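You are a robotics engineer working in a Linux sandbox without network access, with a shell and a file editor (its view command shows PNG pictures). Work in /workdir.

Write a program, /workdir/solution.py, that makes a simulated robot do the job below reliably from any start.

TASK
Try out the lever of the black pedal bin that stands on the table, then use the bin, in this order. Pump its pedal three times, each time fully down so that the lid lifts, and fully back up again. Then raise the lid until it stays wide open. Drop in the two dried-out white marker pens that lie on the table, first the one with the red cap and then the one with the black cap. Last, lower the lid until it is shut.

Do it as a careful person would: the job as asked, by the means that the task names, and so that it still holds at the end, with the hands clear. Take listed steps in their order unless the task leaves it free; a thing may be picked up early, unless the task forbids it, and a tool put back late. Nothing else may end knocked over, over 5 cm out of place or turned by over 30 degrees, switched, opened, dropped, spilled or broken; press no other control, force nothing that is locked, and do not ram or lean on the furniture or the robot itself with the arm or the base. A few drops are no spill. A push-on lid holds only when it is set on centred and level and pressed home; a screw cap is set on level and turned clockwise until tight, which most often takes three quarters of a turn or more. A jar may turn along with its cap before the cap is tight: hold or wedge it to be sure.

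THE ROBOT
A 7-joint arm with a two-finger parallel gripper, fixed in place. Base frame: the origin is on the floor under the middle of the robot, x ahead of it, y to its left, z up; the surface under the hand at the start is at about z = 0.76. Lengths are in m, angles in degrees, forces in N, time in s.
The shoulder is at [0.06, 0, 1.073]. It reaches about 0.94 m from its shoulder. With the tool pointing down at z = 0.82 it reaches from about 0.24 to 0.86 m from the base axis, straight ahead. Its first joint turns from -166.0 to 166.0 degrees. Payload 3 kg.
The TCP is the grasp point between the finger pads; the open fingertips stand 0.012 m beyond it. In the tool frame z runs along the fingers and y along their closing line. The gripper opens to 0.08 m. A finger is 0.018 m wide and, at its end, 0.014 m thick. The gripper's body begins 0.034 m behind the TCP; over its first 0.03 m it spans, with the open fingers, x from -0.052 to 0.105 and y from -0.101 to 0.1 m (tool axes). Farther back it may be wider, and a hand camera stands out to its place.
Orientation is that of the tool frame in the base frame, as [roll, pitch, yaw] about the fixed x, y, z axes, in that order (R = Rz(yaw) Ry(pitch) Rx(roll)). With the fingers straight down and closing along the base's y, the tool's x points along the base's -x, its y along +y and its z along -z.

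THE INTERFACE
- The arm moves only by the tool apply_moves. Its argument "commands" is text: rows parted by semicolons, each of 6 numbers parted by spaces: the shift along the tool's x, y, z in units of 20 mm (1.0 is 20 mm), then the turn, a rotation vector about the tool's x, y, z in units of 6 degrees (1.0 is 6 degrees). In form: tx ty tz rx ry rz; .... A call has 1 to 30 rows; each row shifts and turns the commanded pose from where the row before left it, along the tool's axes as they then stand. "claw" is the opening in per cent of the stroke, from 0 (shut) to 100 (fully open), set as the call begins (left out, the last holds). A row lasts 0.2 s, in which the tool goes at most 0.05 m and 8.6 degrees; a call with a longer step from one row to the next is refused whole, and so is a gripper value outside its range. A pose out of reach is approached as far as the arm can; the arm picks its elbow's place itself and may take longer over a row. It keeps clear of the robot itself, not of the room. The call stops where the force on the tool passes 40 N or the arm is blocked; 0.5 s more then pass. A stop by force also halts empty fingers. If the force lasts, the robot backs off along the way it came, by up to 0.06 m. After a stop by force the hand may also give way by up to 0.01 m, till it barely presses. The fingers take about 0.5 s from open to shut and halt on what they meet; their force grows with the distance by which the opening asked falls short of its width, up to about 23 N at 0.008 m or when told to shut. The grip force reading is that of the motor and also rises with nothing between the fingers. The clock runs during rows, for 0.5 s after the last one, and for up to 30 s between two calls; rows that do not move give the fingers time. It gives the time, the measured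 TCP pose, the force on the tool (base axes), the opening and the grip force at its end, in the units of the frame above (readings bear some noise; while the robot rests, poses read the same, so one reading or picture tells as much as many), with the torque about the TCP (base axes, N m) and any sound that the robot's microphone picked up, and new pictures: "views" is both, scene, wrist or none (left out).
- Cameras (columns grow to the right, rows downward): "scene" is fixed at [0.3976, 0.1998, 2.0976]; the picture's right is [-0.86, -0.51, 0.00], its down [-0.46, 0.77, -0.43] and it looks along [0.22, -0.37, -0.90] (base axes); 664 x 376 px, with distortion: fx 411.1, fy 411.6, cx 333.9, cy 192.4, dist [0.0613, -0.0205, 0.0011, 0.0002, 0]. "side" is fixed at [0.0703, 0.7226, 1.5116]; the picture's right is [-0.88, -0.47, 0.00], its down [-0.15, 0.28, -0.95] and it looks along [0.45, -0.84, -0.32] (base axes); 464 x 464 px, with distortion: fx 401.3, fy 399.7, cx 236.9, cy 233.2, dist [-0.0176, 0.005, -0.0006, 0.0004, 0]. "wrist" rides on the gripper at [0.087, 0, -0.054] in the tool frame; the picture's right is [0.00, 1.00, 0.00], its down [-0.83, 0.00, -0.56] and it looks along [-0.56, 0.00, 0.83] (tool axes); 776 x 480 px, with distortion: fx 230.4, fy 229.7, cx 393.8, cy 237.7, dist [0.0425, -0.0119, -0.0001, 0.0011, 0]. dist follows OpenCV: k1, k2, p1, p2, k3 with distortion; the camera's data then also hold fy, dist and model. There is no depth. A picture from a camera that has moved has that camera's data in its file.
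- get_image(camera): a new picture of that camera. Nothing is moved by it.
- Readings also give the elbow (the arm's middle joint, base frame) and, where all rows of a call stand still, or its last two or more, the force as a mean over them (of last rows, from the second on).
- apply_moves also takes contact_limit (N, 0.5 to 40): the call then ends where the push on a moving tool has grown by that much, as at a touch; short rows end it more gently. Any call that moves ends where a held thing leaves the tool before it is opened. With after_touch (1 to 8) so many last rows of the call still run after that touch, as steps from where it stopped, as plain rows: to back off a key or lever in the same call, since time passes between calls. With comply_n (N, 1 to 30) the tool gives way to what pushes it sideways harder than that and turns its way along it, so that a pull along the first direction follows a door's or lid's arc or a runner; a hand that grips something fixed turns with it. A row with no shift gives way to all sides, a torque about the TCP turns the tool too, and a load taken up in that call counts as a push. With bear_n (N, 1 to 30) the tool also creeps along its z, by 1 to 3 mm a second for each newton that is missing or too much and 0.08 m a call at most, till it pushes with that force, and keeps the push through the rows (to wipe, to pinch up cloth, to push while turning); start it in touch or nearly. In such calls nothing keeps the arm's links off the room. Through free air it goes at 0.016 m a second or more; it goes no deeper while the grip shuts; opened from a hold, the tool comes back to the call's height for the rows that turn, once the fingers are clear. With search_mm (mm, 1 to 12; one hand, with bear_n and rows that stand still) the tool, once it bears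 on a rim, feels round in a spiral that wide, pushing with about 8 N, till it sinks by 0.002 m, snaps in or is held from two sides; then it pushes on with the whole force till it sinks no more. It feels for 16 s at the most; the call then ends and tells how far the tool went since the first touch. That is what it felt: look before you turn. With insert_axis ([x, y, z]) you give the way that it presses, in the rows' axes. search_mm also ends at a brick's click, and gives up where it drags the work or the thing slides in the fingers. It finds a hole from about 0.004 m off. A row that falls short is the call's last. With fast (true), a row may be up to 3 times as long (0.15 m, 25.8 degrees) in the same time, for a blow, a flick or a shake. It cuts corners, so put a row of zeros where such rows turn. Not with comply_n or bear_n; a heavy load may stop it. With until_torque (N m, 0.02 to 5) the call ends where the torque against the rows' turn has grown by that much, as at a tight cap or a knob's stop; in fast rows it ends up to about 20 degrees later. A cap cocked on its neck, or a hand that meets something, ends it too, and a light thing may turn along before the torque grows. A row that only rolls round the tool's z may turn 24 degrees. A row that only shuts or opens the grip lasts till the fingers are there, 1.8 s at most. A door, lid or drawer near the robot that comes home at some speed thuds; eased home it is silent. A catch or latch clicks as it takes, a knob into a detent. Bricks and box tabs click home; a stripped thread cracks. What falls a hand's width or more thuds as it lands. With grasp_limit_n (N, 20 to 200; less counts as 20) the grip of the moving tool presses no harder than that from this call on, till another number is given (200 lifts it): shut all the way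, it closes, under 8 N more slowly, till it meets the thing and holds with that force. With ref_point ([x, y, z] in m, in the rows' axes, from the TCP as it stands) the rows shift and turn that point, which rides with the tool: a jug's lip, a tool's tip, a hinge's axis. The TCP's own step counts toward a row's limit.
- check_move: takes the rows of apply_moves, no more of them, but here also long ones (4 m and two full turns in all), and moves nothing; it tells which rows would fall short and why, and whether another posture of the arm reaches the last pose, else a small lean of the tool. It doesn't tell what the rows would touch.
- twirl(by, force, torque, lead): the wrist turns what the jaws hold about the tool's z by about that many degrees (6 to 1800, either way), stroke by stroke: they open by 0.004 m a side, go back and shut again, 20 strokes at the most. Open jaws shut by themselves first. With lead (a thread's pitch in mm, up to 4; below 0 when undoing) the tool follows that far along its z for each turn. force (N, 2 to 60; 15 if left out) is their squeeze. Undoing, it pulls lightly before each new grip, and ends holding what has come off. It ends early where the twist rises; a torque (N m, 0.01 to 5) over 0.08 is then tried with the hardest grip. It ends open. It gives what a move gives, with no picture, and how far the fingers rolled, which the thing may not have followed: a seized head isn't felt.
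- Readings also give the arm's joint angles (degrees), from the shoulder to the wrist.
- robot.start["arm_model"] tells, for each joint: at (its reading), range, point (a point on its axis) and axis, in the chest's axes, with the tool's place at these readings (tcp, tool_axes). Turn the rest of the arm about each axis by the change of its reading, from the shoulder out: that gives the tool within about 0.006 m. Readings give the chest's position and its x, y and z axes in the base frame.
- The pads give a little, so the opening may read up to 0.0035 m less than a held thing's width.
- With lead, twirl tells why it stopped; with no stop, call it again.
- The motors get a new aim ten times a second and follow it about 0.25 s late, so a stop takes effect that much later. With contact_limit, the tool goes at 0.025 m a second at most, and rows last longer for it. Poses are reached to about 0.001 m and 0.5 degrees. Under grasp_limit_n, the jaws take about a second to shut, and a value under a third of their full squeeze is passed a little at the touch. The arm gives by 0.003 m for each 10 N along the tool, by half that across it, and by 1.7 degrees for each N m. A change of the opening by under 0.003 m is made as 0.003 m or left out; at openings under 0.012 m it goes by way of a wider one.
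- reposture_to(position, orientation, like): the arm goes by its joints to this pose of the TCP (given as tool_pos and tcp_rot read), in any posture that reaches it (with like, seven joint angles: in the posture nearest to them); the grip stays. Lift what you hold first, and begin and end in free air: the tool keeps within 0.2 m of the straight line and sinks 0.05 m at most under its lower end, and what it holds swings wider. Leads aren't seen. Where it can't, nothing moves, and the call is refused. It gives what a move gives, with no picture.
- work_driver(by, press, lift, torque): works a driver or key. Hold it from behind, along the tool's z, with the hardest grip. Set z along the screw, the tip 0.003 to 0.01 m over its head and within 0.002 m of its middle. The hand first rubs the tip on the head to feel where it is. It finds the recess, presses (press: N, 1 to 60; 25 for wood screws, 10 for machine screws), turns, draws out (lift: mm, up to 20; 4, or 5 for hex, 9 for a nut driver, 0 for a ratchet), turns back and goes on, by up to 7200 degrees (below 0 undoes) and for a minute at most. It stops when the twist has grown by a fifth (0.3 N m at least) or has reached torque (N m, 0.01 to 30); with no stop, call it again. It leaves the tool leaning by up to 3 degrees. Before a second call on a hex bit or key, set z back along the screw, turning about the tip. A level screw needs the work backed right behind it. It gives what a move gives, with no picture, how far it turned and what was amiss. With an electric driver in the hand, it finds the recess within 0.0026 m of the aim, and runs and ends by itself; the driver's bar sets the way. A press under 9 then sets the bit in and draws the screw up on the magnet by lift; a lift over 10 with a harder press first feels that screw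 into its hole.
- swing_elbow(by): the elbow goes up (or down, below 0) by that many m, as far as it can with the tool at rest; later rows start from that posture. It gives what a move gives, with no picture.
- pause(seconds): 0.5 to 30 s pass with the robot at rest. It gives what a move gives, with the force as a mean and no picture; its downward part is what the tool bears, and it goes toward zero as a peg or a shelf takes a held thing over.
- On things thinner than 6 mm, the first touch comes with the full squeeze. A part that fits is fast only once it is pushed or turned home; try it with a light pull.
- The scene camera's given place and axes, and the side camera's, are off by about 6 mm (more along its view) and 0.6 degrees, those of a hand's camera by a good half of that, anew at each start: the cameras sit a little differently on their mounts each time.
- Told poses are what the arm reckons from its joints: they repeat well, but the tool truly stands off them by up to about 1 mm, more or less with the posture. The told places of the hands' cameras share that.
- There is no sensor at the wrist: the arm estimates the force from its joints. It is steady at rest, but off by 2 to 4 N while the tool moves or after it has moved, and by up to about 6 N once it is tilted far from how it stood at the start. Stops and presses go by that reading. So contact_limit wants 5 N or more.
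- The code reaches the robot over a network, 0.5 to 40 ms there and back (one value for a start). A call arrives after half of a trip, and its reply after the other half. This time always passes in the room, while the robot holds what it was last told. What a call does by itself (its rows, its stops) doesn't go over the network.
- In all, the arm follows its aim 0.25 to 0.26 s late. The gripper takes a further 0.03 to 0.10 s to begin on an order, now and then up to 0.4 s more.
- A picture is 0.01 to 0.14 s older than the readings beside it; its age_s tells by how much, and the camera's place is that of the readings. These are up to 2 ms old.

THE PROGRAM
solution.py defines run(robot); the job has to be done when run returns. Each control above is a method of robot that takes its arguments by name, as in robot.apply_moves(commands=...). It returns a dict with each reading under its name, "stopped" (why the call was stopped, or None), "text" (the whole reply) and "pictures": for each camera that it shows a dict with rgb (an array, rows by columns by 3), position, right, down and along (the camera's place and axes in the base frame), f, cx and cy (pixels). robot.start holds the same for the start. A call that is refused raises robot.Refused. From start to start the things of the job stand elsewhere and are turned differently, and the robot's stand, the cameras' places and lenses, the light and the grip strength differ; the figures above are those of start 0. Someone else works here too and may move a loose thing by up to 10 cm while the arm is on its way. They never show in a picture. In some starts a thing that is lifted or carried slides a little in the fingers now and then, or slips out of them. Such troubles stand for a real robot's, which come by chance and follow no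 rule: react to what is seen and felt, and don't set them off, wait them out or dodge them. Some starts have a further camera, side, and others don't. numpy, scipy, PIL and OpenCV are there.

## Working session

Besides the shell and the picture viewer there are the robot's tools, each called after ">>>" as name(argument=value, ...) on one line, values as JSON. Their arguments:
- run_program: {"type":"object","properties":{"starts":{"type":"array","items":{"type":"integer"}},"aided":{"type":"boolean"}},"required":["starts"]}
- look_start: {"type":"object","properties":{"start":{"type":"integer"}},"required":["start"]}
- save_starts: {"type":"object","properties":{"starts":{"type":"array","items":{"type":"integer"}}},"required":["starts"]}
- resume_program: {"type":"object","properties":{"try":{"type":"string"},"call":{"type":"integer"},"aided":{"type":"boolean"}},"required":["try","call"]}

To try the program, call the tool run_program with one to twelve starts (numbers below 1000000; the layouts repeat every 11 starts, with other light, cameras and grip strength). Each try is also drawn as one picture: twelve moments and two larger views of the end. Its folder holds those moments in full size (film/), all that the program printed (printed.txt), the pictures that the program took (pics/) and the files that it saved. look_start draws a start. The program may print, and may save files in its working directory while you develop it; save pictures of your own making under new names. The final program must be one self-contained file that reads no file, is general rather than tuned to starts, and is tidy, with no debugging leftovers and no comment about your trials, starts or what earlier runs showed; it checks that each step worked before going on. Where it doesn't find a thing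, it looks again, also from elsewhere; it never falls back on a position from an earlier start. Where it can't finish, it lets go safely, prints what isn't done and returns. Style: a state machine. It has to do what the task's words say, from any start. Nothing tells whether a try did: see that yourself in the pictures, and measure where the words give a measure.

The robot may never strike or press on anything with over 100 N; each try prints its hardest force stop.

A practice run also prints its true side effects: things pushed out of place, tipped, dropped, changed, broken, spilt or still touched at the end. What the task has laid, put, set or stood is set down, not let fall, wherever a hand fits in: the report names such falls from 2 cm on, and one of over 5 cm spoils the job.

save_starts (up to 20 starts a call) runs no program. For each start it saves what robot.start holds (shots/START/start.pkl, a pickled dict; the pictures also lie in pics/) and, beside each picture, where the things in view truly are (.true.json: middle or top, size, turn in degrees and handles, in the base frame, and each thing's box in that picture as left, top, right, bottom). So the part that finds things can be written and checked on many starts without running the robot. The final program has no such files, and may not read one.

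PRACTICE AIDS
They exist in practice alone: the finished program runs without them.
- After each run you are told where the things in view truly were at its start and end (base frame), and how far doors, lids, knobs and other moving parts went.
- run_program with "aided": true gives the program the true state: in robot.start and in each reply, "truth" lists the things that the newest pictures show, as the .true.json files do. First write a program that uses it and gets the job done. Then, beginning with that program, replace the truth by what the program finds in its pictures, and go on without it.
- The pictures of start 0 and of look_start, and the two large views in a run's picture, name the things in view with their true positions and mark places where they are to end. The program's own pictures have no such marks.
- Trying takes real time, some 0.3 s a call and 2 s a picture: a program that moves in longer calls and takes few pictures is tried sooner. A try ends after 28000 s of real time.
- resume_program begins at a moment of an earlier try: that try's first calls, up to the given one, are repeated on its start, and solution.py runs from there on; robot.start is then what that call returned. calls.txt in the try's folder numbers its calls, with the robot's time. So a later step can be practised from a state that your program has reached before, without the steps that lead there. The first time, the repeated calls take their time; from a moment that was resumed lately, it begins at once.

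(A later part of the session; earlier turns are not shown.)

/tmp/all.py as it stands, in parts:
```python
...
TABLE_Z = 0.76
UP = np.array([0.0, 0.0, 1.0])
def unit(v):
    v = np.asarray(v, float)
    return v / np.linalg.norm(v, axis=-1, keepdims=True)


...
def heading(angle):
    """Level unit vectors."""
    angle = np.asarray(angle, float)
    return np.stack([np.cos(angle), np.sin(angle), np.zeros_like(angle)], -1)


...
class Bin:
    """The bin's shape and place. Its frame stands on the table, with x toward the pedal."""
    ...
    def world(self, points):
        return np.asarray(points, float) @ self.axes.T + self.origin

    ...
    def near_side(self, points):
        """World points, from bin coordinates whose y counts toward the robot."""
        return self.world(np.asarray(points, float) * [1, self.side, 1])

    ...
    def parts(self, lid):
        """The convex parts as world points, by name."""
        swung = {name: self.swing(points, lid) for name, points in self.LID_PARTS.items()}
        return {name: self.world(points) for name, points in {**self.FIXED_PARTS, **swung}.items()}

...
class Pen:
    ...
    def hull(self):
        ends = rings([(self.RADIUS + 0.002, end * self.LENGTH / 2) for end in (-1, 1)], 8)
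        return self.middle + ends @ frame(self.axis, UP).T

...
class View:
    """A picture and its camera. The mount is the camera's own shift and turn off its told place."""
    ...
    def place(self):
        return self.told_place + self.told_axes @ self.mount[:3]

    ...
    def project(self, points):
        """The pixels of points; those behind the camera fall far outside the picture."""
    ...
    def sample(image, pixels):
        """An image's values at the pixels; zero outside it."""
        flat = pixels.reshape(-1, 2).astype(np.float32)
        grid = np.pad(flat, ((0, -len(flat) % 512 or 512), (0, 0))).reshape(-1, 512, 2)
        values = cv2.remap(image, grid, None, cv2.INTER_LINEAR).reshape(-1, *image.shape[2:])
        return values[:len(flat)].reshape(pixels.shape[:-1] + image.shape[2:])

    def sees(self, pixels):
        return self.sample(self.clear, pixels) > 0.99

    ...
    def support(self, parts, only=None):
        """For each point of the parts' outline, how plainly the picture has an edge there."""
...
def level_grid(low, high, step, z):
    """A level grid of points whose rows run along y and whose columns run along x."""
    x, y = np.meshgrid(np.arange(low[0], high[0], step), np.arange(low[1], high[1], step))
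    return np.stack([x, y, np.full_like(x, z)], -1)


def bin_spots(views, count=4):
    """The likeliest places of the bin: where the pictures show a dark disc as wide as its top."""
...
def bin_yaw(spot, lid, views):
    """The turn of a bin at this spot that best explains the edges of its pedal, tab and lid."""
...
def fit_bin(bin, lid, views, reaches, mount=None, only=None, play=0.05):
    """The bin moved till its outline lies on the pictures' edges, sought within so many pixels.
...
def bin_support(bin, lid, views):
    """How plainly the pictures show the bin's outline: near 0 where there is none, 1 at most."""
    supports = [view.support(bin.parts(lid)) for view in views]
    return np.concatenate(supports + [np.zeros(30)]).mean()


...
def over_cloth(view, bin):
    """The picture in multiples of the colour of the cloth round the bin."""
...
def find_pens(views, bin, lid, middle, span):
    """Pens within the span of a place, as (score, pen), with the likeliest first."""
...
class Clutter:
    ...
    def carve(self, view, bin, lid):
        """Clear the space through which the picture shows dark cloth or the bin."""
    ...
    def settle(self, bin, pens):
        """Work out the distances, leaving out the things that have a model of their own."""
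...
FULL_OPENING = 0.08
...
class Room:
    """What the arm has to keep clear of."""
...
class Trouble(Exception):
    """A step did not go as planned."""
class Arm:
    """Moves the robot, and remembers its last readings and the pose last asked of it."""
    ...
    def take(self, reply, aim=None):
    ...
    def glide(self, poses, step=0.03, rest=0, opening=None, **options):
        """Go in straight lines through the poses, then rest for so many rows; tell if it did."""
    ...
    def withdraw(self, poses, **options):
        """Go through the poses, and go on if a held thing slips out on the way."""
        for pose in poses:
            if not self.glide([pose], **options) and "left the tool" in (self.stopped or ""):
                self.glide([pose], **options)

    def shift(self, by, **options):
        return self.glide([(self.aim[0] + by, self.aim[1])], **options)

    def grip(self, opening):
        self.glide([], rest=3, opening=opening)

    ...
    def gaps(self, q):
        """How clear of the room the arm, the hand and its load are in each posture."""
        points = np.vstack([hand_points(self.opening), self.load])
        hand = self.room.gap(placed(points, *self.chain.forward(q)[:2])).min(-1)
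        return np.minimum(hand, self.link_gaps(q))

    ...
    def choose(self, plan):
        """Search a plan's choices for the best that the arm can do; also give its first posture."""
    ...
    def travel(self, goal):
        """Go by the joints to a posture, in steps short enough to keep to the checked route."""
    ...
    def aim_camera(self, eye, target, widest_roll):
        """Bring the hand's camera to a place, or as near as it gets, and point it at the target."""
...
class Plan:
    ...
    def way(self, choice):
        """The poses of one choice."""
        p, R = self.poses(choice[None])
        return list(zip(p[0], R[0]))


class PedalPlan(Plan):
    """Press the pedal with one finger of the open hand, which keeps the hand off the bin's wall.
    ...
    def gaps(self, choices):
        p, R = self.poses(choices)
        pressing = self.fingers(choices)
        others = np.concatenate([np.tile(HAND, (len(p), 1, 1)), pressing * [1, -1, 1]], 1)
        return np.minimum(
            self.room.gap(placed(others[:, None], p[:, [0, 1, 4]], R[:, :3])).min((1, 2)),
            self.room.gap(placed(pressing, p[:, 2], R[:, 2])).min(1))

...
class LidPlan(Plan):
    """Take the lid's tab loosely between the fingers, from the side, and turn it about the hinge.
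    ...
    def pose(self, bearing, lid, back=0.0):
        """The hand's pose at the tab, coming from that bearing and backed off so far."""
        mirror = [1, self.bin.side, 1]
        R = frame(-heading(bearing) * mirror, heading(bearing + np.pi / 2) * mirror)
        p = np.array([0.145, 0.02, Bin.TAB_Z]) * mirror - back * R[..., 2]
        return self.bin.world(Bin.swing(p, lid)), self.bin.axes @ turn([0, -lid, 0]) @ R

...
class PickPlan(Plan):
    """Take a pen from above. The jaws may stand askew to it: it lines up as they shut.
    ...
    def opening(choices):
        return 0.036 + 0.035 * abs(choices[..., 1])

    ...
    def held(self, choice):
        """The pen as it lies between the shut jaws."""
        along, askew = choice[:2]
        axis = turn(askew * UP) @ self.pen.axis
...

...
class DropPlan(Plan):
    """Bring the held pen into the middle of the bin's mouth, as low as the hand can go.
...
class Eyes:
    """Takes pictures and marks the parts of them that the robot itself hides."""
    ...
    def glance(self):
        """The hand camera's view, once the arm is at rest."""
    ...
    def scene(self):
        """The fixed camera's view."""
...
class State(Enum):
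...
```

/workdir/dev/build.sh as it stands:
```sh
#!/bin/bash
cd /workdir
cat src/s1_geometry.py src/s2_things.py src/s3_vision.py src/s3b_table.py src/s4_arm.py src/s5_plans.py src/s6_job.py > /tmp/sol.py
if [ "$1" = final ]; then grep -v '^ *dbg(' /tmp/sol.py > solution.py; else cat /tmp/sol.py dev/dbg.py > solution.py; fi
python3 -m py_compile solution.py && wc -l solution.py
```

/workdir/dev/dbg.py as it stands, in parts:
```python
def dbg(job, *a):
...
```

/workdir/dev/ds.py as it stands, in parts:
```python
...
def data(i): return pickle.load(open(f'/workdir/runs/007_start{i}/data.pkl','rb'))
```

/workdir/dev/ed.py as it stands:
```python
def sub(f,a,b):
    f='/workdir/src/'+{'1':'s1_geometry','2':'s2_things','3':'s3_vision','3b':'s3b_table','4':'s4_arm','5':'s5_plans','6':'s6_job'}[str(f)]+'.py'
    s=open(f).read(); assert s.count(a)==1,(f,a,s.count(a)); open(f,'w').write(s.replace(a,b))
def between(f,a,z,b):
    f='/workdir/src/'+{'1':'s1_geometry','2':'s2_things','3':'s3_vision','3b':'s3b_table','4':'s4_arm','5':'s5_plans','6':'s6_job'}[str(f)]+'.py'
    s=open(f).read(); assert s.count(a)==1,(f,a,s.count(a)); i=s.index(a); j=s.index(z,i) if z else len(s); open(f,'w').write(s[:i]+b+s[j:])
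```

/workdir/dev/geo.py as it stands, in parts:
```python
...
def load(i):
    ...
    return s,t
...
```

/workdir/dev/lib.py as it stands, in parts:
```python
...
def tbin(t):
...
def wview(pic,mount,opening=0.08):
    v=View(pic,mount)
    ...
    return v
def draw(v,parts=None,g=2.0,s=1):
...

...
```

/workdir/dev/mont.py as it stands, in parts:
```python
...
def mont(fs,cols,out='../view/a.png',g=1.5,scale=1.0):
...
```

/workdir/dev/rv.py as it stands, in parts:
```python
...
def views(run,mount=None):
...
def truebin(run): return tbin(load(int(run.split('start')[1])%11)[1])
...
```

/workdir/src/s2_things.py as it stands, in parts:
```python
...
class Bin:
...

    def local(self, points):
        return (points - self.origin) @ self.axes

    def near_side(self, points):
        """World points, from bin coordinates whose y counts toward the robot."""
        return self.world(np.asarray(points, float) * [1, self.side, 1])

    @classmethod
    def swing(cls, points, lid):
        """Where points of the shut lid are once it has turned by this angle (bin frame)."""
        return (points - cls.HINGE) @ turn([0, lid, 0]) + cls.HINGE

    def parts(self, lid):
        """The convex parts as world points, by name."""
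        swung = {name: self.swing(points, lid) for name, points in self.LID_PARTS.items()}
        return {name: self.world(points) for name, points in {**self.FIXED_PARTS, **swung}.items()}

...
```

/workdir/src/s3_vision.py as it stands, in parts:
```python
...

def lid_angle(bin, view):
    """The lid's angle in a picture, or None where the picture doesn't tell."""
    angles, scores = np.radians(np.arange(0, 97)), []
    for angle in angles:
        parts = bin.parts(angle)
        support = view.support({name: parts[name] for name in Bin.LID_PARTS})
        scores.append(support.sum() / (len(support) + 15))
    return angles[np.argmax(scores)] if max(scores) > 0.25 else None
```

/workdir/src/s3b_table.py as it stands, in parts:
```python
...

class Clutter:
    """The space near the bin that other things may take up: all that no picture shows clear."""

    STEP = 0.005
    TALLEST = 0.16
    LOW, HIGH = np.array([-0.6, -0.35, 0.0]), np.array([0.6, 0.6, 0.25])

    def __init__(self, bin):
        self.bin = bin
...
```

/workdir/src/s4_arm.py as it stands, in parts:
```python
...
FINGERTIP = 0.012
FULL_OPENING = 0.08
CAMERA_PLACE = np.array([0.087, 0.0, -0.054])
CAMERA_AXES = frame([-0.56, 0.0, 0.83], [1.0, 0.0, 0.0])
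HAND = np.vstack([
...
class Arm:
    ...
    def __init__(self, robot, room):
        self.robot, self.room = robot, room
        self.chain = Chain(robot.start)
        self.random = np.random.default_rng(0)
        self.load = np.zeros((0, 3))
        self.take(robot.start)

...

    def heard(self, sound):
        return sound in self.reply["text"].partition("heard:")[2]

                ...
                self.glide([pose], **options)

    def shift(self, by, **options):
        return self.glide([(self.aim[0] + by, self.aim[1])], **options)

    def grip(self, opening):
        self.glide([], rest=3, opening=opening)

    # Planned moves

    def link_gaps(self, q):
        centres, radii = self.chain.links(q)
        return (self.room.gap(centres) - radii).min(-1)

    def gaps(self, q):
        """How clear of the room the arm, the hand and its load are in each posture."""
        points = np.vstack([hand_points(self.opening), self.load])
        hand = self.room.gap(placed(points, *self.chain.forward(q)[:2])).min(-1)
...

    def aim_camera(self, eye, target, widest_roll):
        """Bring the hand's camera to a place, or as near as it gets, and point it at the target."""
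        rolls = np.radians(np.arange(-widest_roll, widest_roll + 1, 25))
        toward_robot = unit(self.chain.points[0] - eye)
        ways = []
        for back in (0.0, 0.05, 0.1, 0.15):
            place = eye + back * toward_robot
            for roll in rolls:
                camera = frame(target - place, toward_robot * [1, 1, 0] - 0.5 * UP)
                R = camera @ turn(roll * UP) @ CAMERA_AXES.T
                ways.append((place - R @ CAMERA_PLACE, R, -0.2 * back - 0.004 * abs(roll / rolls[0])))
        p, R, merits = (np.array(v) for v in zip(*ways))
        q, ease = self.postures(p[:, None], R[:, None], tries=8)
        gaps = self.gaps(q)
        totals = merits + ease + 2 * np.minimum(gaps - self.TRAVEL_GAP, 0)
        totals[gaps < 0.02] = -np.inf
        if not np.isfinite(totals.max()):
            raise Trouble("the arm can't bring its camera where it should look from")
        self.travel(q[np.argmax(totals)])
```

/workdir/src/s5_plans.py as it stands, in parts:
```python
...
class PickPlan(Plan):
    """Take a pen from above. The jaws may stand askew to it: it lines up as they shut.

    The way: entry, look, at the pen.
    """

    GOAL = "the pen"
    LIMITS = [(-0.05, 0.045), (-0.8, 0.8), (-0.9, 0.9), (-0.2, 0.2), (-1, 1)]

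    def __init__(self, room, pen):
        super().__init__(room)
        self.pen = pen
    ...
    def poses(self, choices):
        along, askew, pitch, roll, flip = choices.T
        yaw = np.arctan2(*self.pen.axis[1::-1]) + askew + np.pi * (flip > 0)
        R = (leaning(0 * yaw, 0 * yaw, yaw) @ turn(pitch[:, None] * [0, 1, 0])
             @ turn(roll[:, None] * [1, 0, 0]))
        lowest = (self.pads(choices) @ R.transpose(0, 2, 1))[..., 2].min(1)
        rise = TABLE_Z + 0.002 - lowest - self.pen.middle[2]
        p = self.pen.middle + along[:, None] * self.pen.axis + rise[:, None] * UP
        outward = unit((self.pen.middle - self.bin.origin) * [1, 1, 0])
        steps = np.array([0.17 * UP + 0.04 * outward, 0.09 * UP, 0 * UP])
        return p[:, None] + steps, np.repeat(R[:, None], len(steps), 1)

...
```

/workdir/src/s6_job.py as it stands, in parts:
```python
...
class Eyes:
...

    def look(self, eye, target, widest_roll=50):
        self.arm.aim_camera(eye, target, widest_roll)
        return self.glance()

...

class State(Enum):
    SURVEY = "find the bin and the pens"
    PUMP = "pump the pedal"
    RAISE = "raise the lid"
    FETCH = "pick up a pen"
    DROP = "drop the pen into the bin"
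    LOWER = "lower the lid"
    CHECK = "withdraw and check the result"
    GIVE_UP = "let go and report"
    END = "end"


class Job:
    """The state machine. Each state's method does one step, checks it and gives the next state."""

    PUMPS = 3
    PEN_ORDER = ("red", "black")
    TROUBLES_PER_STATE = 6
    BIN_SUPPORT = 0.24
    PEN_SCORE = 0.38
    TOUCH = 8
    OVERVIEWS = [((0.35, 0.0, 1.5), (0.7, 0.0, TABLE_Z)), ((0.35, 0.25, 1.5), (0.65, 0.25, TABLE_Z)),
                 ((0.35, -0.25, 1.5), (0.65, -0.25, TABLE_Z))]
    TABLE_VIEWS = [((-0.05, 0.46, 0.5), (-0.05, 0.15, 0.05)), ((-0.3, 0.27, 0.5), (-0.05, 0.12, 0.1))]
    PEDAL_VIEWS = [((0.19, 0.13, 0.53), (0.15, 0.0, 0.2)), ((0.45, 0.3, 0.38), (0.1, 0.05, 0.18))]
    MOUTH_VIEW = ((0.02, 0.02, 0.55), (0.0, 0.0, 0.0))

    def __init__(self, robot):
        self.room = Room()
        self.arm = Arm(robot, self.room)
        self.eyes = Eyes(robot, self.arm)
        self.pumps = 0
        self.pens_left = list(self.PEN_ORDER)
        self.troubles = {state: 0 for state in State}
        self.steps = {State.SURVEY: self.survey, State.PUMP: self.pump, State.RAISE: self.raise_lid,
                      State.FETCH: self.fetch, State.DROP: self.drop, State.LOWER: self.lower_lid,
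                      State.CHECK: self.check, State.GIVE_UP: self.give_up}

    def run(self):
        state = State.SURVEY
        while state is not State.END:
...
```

```bash
cd /workdir/dev; cat > t13.py <<'EOF'
from rv import *
rng=np.random.default_rng(0); ims=[]
for i in (0,3,6,7,8,9,10):
    run=f'010_start{i}'; B=truebin(run); V=views(run); row=[]
    for k,v in enumerate(V):
        first=k==0 or V[k-1].state!=v.state
        if v.state in('DROP',) and first:
            f=fit_bin(B,v.lid,[v],(6,4,3,2),play=0.002); P=f.parts(v.lid)
            row.append('%.2f '%bin_support(f,v.lid,[v])+' '.join('%s %d:%.2f'%(n,len(s),s.mean() if len(s) else 0) for n in P for s in [v.support(P,[n])]))
            ims.append(draw(v,P,2.0))
    for r in row: print(i,r)
mont(ims,4,'/workdir/view/a.png',scale=0.5)
EOF
python3 t13.py
```

```text
0 0.71 body 48:0.58 band 82:0.87 pedal 27:0.97 lid 44:0.86 tab 0:0.00
0 0.55 body 57:0.67 band 86:0.76 pedal 13:0.94 lid 106:0.41 tab 0:0.00
3 0.37 body 0:0.00 band 169:0.40 pedal 0:0.00 lid 67:0.48 tab 0:0.00
3 0.71 body 0:0.00 band 206:0.83 pedal 0:0.00 lid 141:0.69 tab 0:0.00
6 0.70 body 71:0.74 band 100:0.77 pedal 22:0.93 lid 114:0.74 tab 0:0.00
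6 0.59 body 0:0.00 band 166:0.72 pedal 0:0.00 lid 32:0.44 tab 0:0.00
7 0.51 body 0:0.00 band 162:0.76 pedal 0:0.00 lid 123:0.31 tab 0:0.00
7 0.62 body 30:0.87 band 117:0.69 pedal 0:0.00 lid 84:0.67 tab 0:0.00
8 0.72 body 23:0.59 band 104:0.79 pedal 11:0.89 lid 106:0.86 tab 0:0.00
8 0.71 body 49:0.59 band 127:0.78 pedal 24:0.94 lid 79:0.86 tab 0:0.00
9 0.49 body 0:0.00 band 171:0.48 pedal 0:0.00 lid 76:0.70 tab 0:0.00
9 0.65 body 0:0.00 band 165:0.66 pedal 0:0.00 lid 74:0.88 tab 0:0.00
10 0.57 body 0:0.00 band 168:0.80 pedal 0:0.00 lid 119:0.39 tab 0:0.00
10 0.63 body 52:0.71 band 82:0.65 pedal 21:0.95 lid 84:0.70 tab 0:0.00
```

View /workdir/view/a.png

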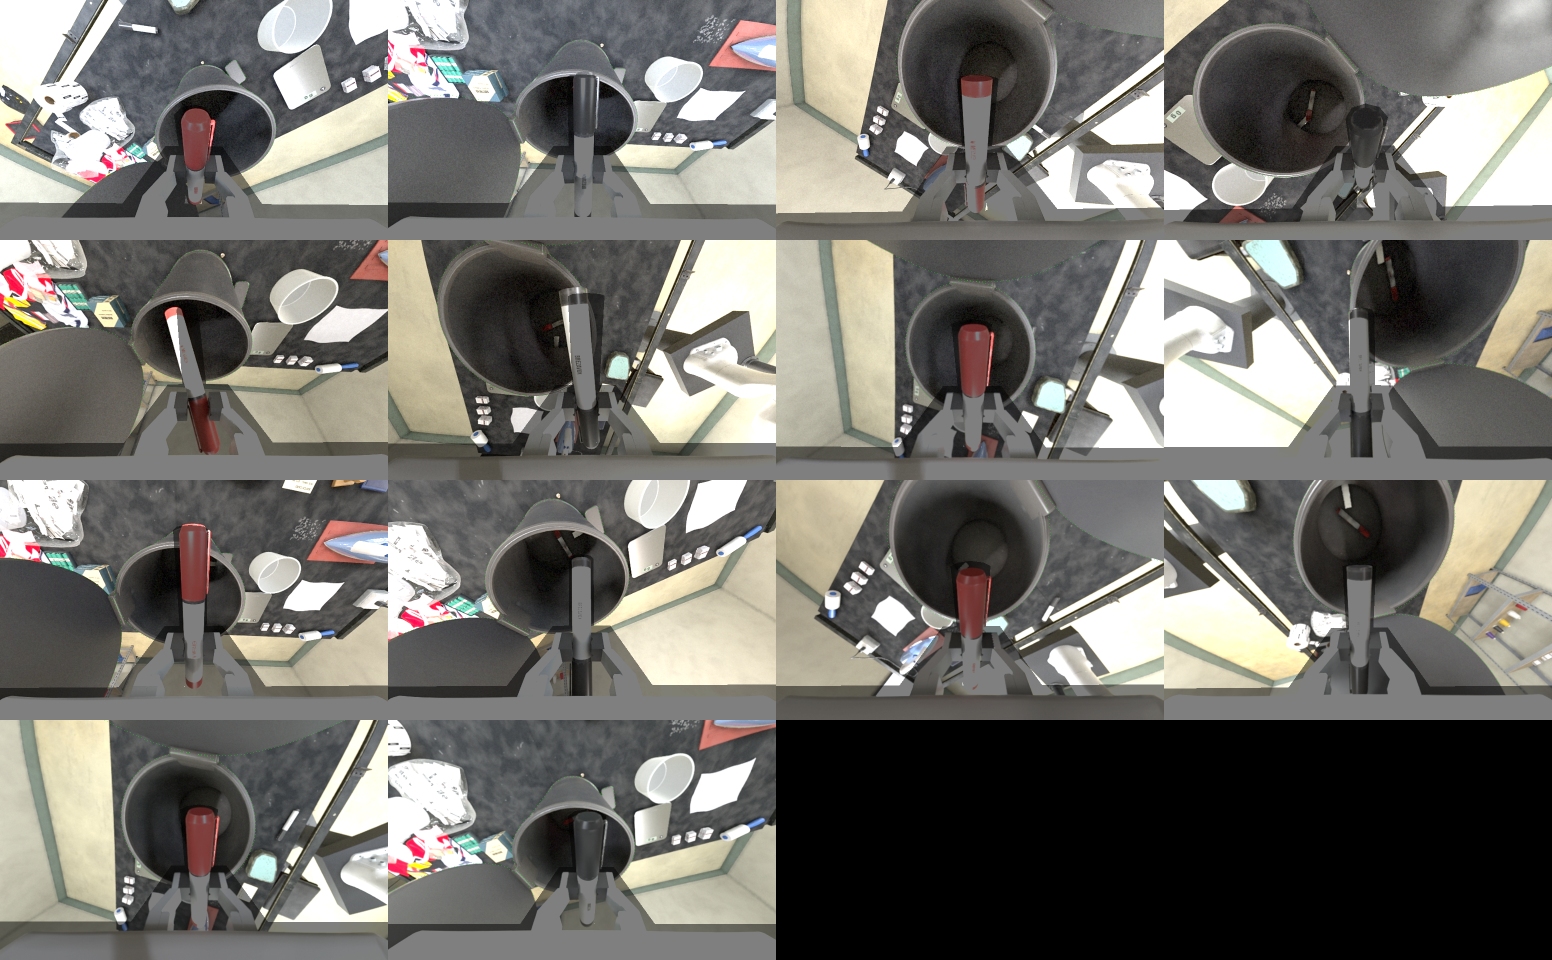

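```bash
cd /workdir/dev; cat > e2.py <<'EOF'
from ed import *
sub(3,'''def lid_angle(bin, view):''','''def locate_bin(spot, views, known):
    """The bin near this spot and its lid's angle. One that was known before may stand open."""
    guesses = []
    for lid in (0.0, Bin.WIDE_OPEN) if known else (0.0,):
        bin = Bin(*spot, bin_yaw(spot, lid, views))
        middle = fit_bin(bin, lid, views, (10, 8, 5, 3), only=["body", "band"]).pose[:2]
        guesses.append((Bin(*middle, bin_yaw(middle, lid, views)), lid))
        if known:
            guesses.append((known, lid))
    fits = [(fit_bin(bin, lid, views, (5, 3), play=0.005), lid) for bin, lid in guesses]
    return max(fits, key=lambda fit: bin_support(*fit, views))


def lid_angle(bin, view):''')
sub('3b','''class Clutter:''','''def lies_there(pen, view, bin):
    """Whether the picture is white along the pen's barrel, as far as that is in view."""
    pixels = view.project(pen.barrel + np.linspace(-0.033, 0.033, 23)[:, None] * pen.axis)
    white = view.sample(over_cloth(view, bin).min(2), pixels) > 2.2
    return np.mean(white | ~view.sees(pixels)) > 0.7


def pens_inside(view, bin):
    """The number of pens that a picture from over the open bin shows in it."""
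    step, barrel_area = 0.002, 0.00144
    floor = level_grid((-0.18, -0.18), (0.18, 0.18), step, 0.035)
    grey = cv2.GaussianBlur(view.sample(view.rgb, view.project(bin.world(floor))).mean(2), (0, 0), 1.2)
    ground = cv2.morphologyEx(grey, cv2.MORPH_OPEN, cv2.getStructuringElement(cv2.MORPH_ELLIPSE, (23, 23)))
    x, y = floor[..., 0], floor[..., 1]
    lever = (x > 0.055) & (abs(y) < 0.02)
    patches, _ = ndimage.label((grey > 2 * ground + 3) & (np.hypot(x, y) < 0.16) & ~lever)
    shares = np.bincount(patches.ravel())[1:] * step ** 2 / barrel_area
    return int(np.ceil(shares[shares > 0.15].sum() - 0.25))


class Clutter:''')
between(6,'class State(Enum):',None,'''class State(Enum):
    SURVEY = "find the bin and the pens"
    PUMP = "pump the pedal"
    RAISE = "raise the lid"
    SEARCH = "find a missing pen"
    FETCH = "pick up a pen"
    DROP = "drop the pen into the bin"
    PUT_BACK = "set the held pen down again"
    LOWER = "lower the lid"
    CHECK = "withdraw and check the result"
    GIVE_UP = "let go and report"
    END = "end"


class Job:
    """The state machine. Each state's method does one step, checks it and gives the next state.

    Any trouble leads back to the survey, and from there to the first step that is not done.
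    """

    PUMPS = 3
    PEN_ORDER = ("red", "black")
    TROUBLES_PER_STATE = 6
    BIN_SUPPORT = 0.24
    PEN_SCORE = 0.38
    TOUCH = 8

    # Camera places and their targets: in the base frame, and then from the bin's foot.
    OVERVIEWS = [((0.35, y, 1.5), (0.7, y, TABLE_Z)) for y in (0.0, 0.25, -0.25)]
    TABLE_VIEWS = [((-0.05, 0.46, 0.5), (-0.05, 0.15, 0.05)),
                   ((-0.3, 0.27, 0.5), (-0.05, 0.12, 0.1))]
    PEDAL_VIEWS = [((0.19, 0.13, 0.53), (0.15, 0.0, 0.2)), ((0.45, 0.3, 0.38), (0.1, 0.05, 0.18))]
    MOUTH_VIEW = ((0.02, 0.02, 0.55), (0.0, 0.0, 0.0))

    def __init__(self, robot):
        self.room = Room()
        self.arm = Arm(robot, self.room)
        self.eyes = Eyes(robot, self.arm)
        self.failures = (Trouble, robot.Refused)
        self.known_bin = None
        self.last_pick = None
        self.pumps = 0
        self.pens_left = list(self.PEN_ORDER)
        self.troubles = {state: 0 for state in State}
        self.steps = {
            State.SURVEY: self.survey, State.PUMP: self.pump, State.RAISE: self.raise_lid,
            State.SEARCH: self.search, State.FETCH: self.fetch, State.DROP: self.drop,
            State.PUT_BACK: self.put_back, State.LOWER: self.lower_lid, State.CHECK: self.check,
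            State.GIVE_UP: self.give_up}

    def run(self):
        state = State.SURVEY
        while state is not State.END:
            try:
                dbg(self, state.name)
                state = self.steps[state]()
            except self.failures as trouble:
                print(f"Trying to {state.value}: {trouble}.")
                dbg(self, "TROUBLE", trouble)
                self.troubles[state] += 1
                spent = self.troubles[state] >= self.TROUBLES_PER_STATE
                state = State.GIVE_UP if spent else State.SURVEY

    def next_step(self):
        """The first step that is still to be done."""
        lid_open = self.room.lid > 0
        if self.holds_pen():
            return State.DROP if lid_open else State.PUT_BACK
        if self.pumps < self.PUMPS:
            return State.LOWER if lid_open else State.PUMP
        if not self.pens_left:
            return State.LOWER if lid_open else State.CHECK
        if not lid_open:
            return State.RAISE
        return State.FETCH if self.pens_left[0] in self.room.pens else State.SEARCH

    # Finding things

    def survey(self):
        room, arm, eyes, known = self.room, self.arm, self.eyes, self.known_bin
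        if not self.holds_pen():
            arm.load = NO_LOAD
        if room.bin:
            arm.aim_camera(*self.overview())
        if not self.holds_pen():
            arm.grip(FULL_OPENING)
        views = [eyes.glance()]
        far = views + [eyes.scene()]
        room.bin, room.lid = locate_bin(bin_spots(far)[0], far, known)
        room.clutter, room.pens = None, {}
        facing = room.bin.square_to_robot()
        views += [eyes.look(*facing.near_side(view)) for view in self.TABLE_VIEWS]
        room.bin, room.lid = locate_bin(room.bin.pose[:2], views, known)
        views += [eyes.look(*room.bin.near_side(view)) for view in self.PEDAL_VIEWS]
        bin, room.lid = locate_bin(room.bin.pose[:2], views, known)
        bin = fit_bin(bin, room.lid, views, (10, 6, 4, 3, 2), None if known else eyes.hand_mount)
        supports = [bin_support(bin, room.lid, [view]) for view in views]
        dbg(self, "bin", bin.pose, room.lid, supports)
        if min(supports[1:]) < 0.15 or np.mean(supports) < self.BIN_SUPPORT:
            eyes.hand_mount *= bool(known)
            raise Trouble("the pictures don't agree on where the bin is")
        room.bin = self.known_bin = bin
        fit_bin(bin, room.lid, [eyes.scene()], (8, 5, 3, 2), eyes.scene_mount, play=1e-4)
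        room.clutter = Clutter(facing)
        self.note_table(views, facing.near_side([0, 0.15, 0]), 0.55)
        return self.next_step()

    def overview(self):
        """A camera place and target high over the table; another one after each failed survey."""
        return np.array(self.OVERVIEWS[self.troubles[State.SURVEY] % len(self.OVERVIEWS)])

    def note_table(self, views, middle, span):
        """Note the clutter and the wanted pens that these views show; give the pens' colours."""
        room, found = self.room, {}
        for score, pen in find_pens(views, room.bin, room.lid, middle, span):
            dbg(self, "pen" * int(score > 0.2), pen.colour, score, pen.middle, pen.axis, np.linalg.norm(pen.middle - room.bin.origin))
            if score > self.PEN_SCORE and pen.colour in self.pens_left:
                found.setdefault(pen.colour, pen)
        room.pens.update(found)
        for view in views:
            room.clutter.carve(view, room.bin, room.lid)
        room.clutter.settle(room.bin, room.pens.values())
        return list(found)

    def search(self):
        """Look for the next pen in the bin, where it may have fallen, and then all round it."""
        colour, facing = self.pens_left[0], self.room.bin.square_to_robot()
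        if self.last_pick and self.sees_pen_inside():
            self.pens_left.pop(0)
            return self.next_step()
        for bearing in np.radians([90, 150, 200, 30, -20]):
            spot = facing.near_side(self.arm.random.uniform(0.25, 0.35) * heading(bearing))
            try:
                self.arm.aim_camera(spot + 0.45 * UP, spot)
            except Trouble:
                continue
            if colour in self.note_table([self.eyes.glance()], spot, 0.35):
                return State.FETCH
        raise Trouble(f"the {colour} pen is nowhere to be seen")

    def sees_pen_inside(self):
        """Whether the bin holds a pen more than those that are ticked off."""
        view = self.eyes.look(*self.room.bin.near_side(self.MOUTH_VIEW), widest_roll=175)
        dbg(self, "inside", pens_inside(view, self.room.bin))
        return pens_inside(view, self.room.bin) > len(self.PEN_ORDER) - len(self.pens_left)

    def confirm_bin(self):
        """Check from close by that the bin stands where it did, and refine its place."""
        room, view = self.room, self.eyes.glance()
        bin = fit_bin(room.bin, room.lid, [view], (8, 6, 4, 3, 2), play=0.002)
        support = bin_support(bin, room.lid, [view])
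        dbg(self, "confirm", (bin.pose - room.bin.pose) * 1000, support)
        if support < self.BIN_SUPPORT or np.linalg.norm(bin.origin - room.bin.origin) > 0.008:
            raise Trouble("the bin is not where it was")
        room.bin = bin

    # The pedal

    def pump(self):
        arm = self.arm
        plan = PedalPlan(self.room)
        choice, posture = arm.choose(plan)
        dbg(self, "pedal", choice, plan.gaps(choice[None]), np.degrees(posture))
        arm.travel(posture)
        arm.glide([plan.way(choice)[1]])
        self.confirm_bin()
        entry, look, over, hover, down = plan.way(choice)
        try:
            if not arm.glide([over, hover], step=0.005, contact_limit=self.TOUCH):
                raise Trouble("the hand met something over the pedal")
            while self.pumps < self.PUMPS:
                self.stroke(hover, down)
        finally:
            arm.withdraw([over, look, entry])
        return self.next_step()

    def stroke(self, hover, down):
        """Press the pedal till its stop holds the finger back, and let it rise again gently."""
        arm, bin = self.arm, self.room.bin
        top, R = hover[0] - PedalPlan.HOVER * UP, hover[1]
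        arm.glide([(down[0] - 0.006 * UP, R)], step=0.004, rest=1)
        clicked = arm.heard("click")
        for _ in range(4):
            dbg(self, "press", (top - arm.p) * 1000, arm.held_up(), arm.force, clicked)
            if arm.stopped or arm.held_up() > 0.006:
                break
            arm.shift(-0.002 * UP, rest=1)
            clicked |= arm.heard("click")
        bottomed = (top - arm.p)[2] > Bin.PEDAL_TRAVEL - 0.006 and arm.held_up() > 0.006
        lid_up = lid_angle(bin, self.eyes.scene()) or 0.0
        arm.glide([(top - 0.01 * UP, R)], step=0.003)
        arm.glide([(top - 0.001 * UP, R)], step=0.00031)
        arm.glide([hover], step=0.003, rest=2)
        lid_down = lid_angle(bin, self.eyes.scene()) or 0.0
        dbg(self, "stroke", bottomed, lid_up, lid_down)
        if not (bottomed and (clicked or lid_up > np.radians(30))):
            raise Trouble("the pedal did not go down and lift the lid")
        self.pumps += 1
        if lid_down > np.radians(30):
            raise Trouble("the lid did not come down again")

    # The lid

    def raise_lid(self):
        self.swing_lid(Bin.WIDE_OPEN, np.radians([96, 94]))
        return self.next_step()

    def lower_lid(self):
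        self.swing_lid(0.0, np.radians([*np.arange(4, -1.1, -0.5), 0]))
        return self.next_step()

    def swing_lid(self, end, last_angles):
        """Guide the lid by its tab to the first of the last angles, then slowly through them."""
        arm, room = self.arm, self.room
        plan = LidPlan(room, end)
        (bearing,), posture = arm.choose(plan)
        dbg(self, "lid", np.degrees(bearing), np.degrees(posture))
        arm.travel(posture)
        arm.grip(0.04)
        self.confirm_bin()
        arc = np.linspace(room.lid, last_angles[0], 26)[1:]
        try:
            arm.glide([plan.pose(bearing, room.lid, 0.035)])
            if not arm.glide([plan.pose(bearing, room.lid)], step=0.005, contact_limit=self.TOUCH):
                raise Trouble("the fingers met something before the tab")
            arm.grip(0.013)
            arm.glide([plan.pose(bearing, angle) for angle in [*arc, *last_angles[1:]]], rest=1)
            dbg(self, "swung", arm.stopped, arm.force, arm.heard("thud"))
        finally:
            arm.grip(0.04)
            arm.shift(-plan.BACK * arm.R[:, 2])
        angle = lid_angle(room.bin, self.eyes.glance())
        dbg(self, "lid now", angle)
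        if angle is None or abs(angle - end) > np.radians(4):
            room.lid = Bin.WIDE_OPEN  # the safer guess for the way to the next survey
            raise Trouble("the lid did not end where it should")
        room.lid = end

    # The pens

    def fetch(self):
        arm, room, colour = self.arm, self.room, self.pens_left[0]
        spot = room.pens[colour].middle
        arm.grip(FULL_OPENING)
        view = self.eyes.look(spot + 0.3 * UP + 0.1 * room.bin.outward(spot), spot)
        if colour not in self.note_table([view], spot, 0.22):
            raise Trouble(f"the {colour} pen is not where it was")
        plan = PickPlan(room, room.pens[colour])
        choice, posture = arm.choose(plan)
        dbg(self, "pick", choice, plan.gaps(choice[None]), np.degrees(posture))
        arm.travel(posture)
        entry, over, (p, R) = plan.way(choice)
        try:
            arm.glide([over], opening=plan.opening(choice))
            self.descend(p + 0.035 * UP, R)
            if not lies_there(plan.pen, self.eyes.glance(), room.bin):
                raise Trouble(f"the {colour} pen is no longer under the hand")
            self.descend(p, R)
            arm.grip(0.0)
            dbg(self, "grip", arm.opening, arm.reply["finger_force"], arm.force)
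            if not 0.012 < arm.opening < 0.024:
                arm.grip(plan.opening(choice))
                raise Trouble(f"the fingers did not shut on the {colour} pen")
            arm.load = (plan.held(choice).hull() - p) @ R
            self.last_pick = plan, choice, posture
            del room.pens[colour]
        finally:
            arm.withdraw([over, entry], step=0.02)
        if not self.holds_pen():
            raise Trouble(f"the {colour} pen slipped out of the fingers")
        return State.DROP

    def descend(self, p, R):
        if not self.arm.glide([(p, R)], step=0.005, contact_limit=self.TOUCH):
            raise Trouble("the hand was stopped on its way down")

    def holds_pen(self):
        return len(self.arm.load) > 0 and self.arm.opening > 0.004

    def drop(self):
        arm = self.arm
        plan = DropPlan(self.room, arm.load)
        choice, posture = arm.choose(plan)
        dbg(self, "drop", choice, plan.gaps(choice[None]), np.degrees(posture))
        arm.travel(posture)
        self.confirm_bin()
        entry, over, inside = plan.way(choice)
        try:
            if arm.glide([over]):
                self.descend(*inside)
            if arm.stopped or not self.holds_pen():
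                raise Trouble("the pen did not get to the bin's mouth in the hand")
            arm.release(0.05)
            landed = arm.heard("thud")
            dbg(self, "landed", landed)
        finally:
            arm.withdraw([over, entry])
        arm.grip(FULL_OPENING)
        if not (self.sees_pen_inside() or landed):
            raise Trouble("the pen was neither seen in the bin nor heard to land")
        self.pens_left.pop(0)
        return self.next_step()

    def put_back(self):
        """Lay the held pen where it was taken."""
        arm = self.arm
        plan, choice, posture = self.last_pick
        entry, over, at_pen = plan.way(choice)
        arm.travel(posture)
        arm.glide([over])
        arm.glide([at_pen], step=0.005, contact_limit=self.TOUCH)
        if arm.p[2] < at_pen[0][2] + 0.02:
            arm.release(plan.opening(choice))
        arm.withdraw([over, entry], step=0.02)
        if self.holds_pen():
            raise Trouble("something is in the pen's old place")
        return State.SURVEY

    # Ending

    def check(self):
        self.arm.grip(FULL_OPENING)
        bin = self.room.bin
        angle = lid_angle(bin, self.eyes.look(*bin.near_side(self.TABLE_VIEWS[0])))
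        dbg(self, "end", angle)
        if angle is None or angle > np.radians(4):
            raise Trouble("the lid is not seen shut")
        print("The job is done.")
        return State.END

    def give_up(self):
        try:
            if self.holds_pen():
                self.put_back()
            self.arm.aim_camera(*self.overview())
        except self.failures as trouble:
            print(f"Trying to {State.GIVE_UP.value}: {trouble}.")
        undone = [f"pump {k + 1} of the pedal" for k in range(self.pumps, self.PUMPS)]
        undone += [f"dropping the {colour} pen in" for colour in self.pens_left]
        undone.append("shutting the lid" if self.room.lid > 0 or undone else "the last check")
        print(f"Not done: {', '.join(undone)}.")
        return State.END


def run(robot):
    Job(robot).run()
''')
sub(2,'''    @classmethod
    def swing(''','''    def square_to_robot(self):
        """A bin at this place, turned so that the robot is straight to its near side."""
        x, y, _ = self.pose
        return Bin(x, y, np.arctan2(y, x) + self.side * np.pi / 2)

    def outward(self, point):
        """The level direction from the bin's middle to a point."""
        return unit((point - self.origin) * [1, 1, 0])

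    @classmethod
    def swing(''')
sub(5,'''        outward = unit((self.pen.middle - self.bin.origin) * [1, 1, 0])
        steps = np.array([0.17 * UP + 0.04 * outward, 0.09 * UP, 0 * UP])''','''        steps = np.array([0.17 * UP + 0.04 * self.bin.outward(self.pen.middle), 0.09 * UP, 0 * UP])''')
sub(5,'The way: entry, look, at the pen.','The way: entry, over the pen, at the pen.')
sub(4,'''FULL_OPENING = 0.08
''','''FULL_OPENING = 0.08
NO_LOAD = np.zeros((0, 3))
''')
sub(4,'self.load = np.zeros((0, 3))','self.load = NO_LOAD')
sub(4,'''    def heard(self, sound):''','''    def held_up(self):
        """How far the hand stays above the pose that it was asked to take."""
        return (self.p - self.aim[0])[2]

    def heard(self, sound):''')
sub(4,'''    # Planned moves
''','''    def release(self, opening):
        self.grip(opening)
        self.load = NO_LOAD

    # Planned moves
''')
sub(4,'def aim_camera(self, eye, target, widest_roll):','def aim_camera(self, eye, target, widest_roll=50):')
sub(6,'''    def look(self, eye, target, widest_roll=50):
        self.arm.aim_camera(eye, target, widest_roll)''','''    def look(self, eye, target, **options):
        self.arm.aim_camera(eye, target, **options)''')
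EOF
python3 e2.py; ./build.sh; cat ds.py
cat > t19.py <<'EOF'
from lib import *
import time
np.set_printoptions(precision=1,suppress=True,linewidth=200)
def err(b,B): d=b.pose-B.pose; return np.array([d[0]*1e3,d[1]*1e3,(np.degrees(d[2])+180)%360-180])
for i in range(20):
    st,t=load(i); B=tbin(t); t0=time.time()
    far=[wview(st['pictures']['wrist'],np.zeros(6)),View(st['pictures']['scene'],np.zeros(6))]
    b,_=locate_bin(bin_spots(far)[0],far,None); row=[err(b,B)]
    if i<11:
        d=data(i); m=np.zeros(6); V=[wview(p,m) for p in [d['start']['wrist']]+d['views'][:4]]
        b,_=locate_bin(b.pose[:2],V[:3],None); row.append(err(b,B))
        b,_=locate_bin(b.pose[:2],V,None); row.append(err(b,B))
        b=fit_bin(b,0,V,(10,6,4,3,2),m); row.append(err(b,B))
    print(i,*row,round(time.time()-t0,1),flush=True)
EOF
python3 t19.py
```

```text
1561 solution.py
import pickle,numpy as np,cv2
from geo import *
from mont import mont
def data(i): return pickle.load(open(f'/workdir/runs/007_start{i}/data.pkl','rb'))
0 [ 0.5 -8.  -0.2] [ 4.5 -2.6 -0.7] [ 4.3 -3.2  0.1] [ 0.9 -0.2  0. ] 6.1
1 [18.8 -4.2  6.1] [1.5 2.8 0.5] [-0.5  1.3 -0. ] [-0.8  0.5  0.3] 6.1
2 [ 2.5 14.6  1.3] [1.4 1.1 2. ] [0.7 1.5 1.1] [-0.7 -1.5  0.1] 6.3
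3 [ 3.2 -6.1  2.7] [1.7 1.7 0.3] [ 3.  -0.1  1.3] [ 0.6 -1.2  0.3] 6.4
4 [-5.3  0.8  0.1] [-4.9 -0.1  0.5] [-2.9  0.4  0.6] [-0.8  0.4  0.4] 6.3
5 [9.5 2.1 1.8] [-2.6 -2.   0.6] [-1.6 -1.2  0.7] [-1.6 -0.9  0.2] 6.3
6 [ 7.5 -0.7  1.2] [-1.6  1.   1.5] [-0.9  0.7  1.2] [-0.2  0.3  0.3] 6.4
7 [ 6.4 -7.7  0.9] [0.6 1.4 2.6] [-0.5  0.8  1. ] [-1.4 -1.   0.1] 6.0
8 [ 6.7 -2.4  0.4] [ 3.1 -4.   3.3] [-1.2 -3.7  0.9] [ 0.3 -2.1  0.1] 6.0
9 [ 0.7 -3.8 20. ] [-1.7 -0.9  2.3] [-1.6 -1.3  1.5] [-2.4  1.5  0.4] 6.0
10 [ 9.1 -6.8  0.5] [6.4 4.8 2. ] [6.  0.6 1.4] [0.8 0.9 0. ] 6.1
11 [5.8 1.6 2.5] 1.1
12 [-4.1 -2.6  0.2] 1.1
13 [ -0.1 -14.6   1.9] 1.0
14 [-3.5 -2.5 -0.7] 1.0
15 [5.6 1.1 0. ] 1.0
16 [10.5 -5.1  0.1] 1.0
17 [  0.5 -21.3   0.9] 1.2
18 [-2.3 -3.2 -0.2] 1.2
19 [-1.6 -1.5  0.5] 1.1
```

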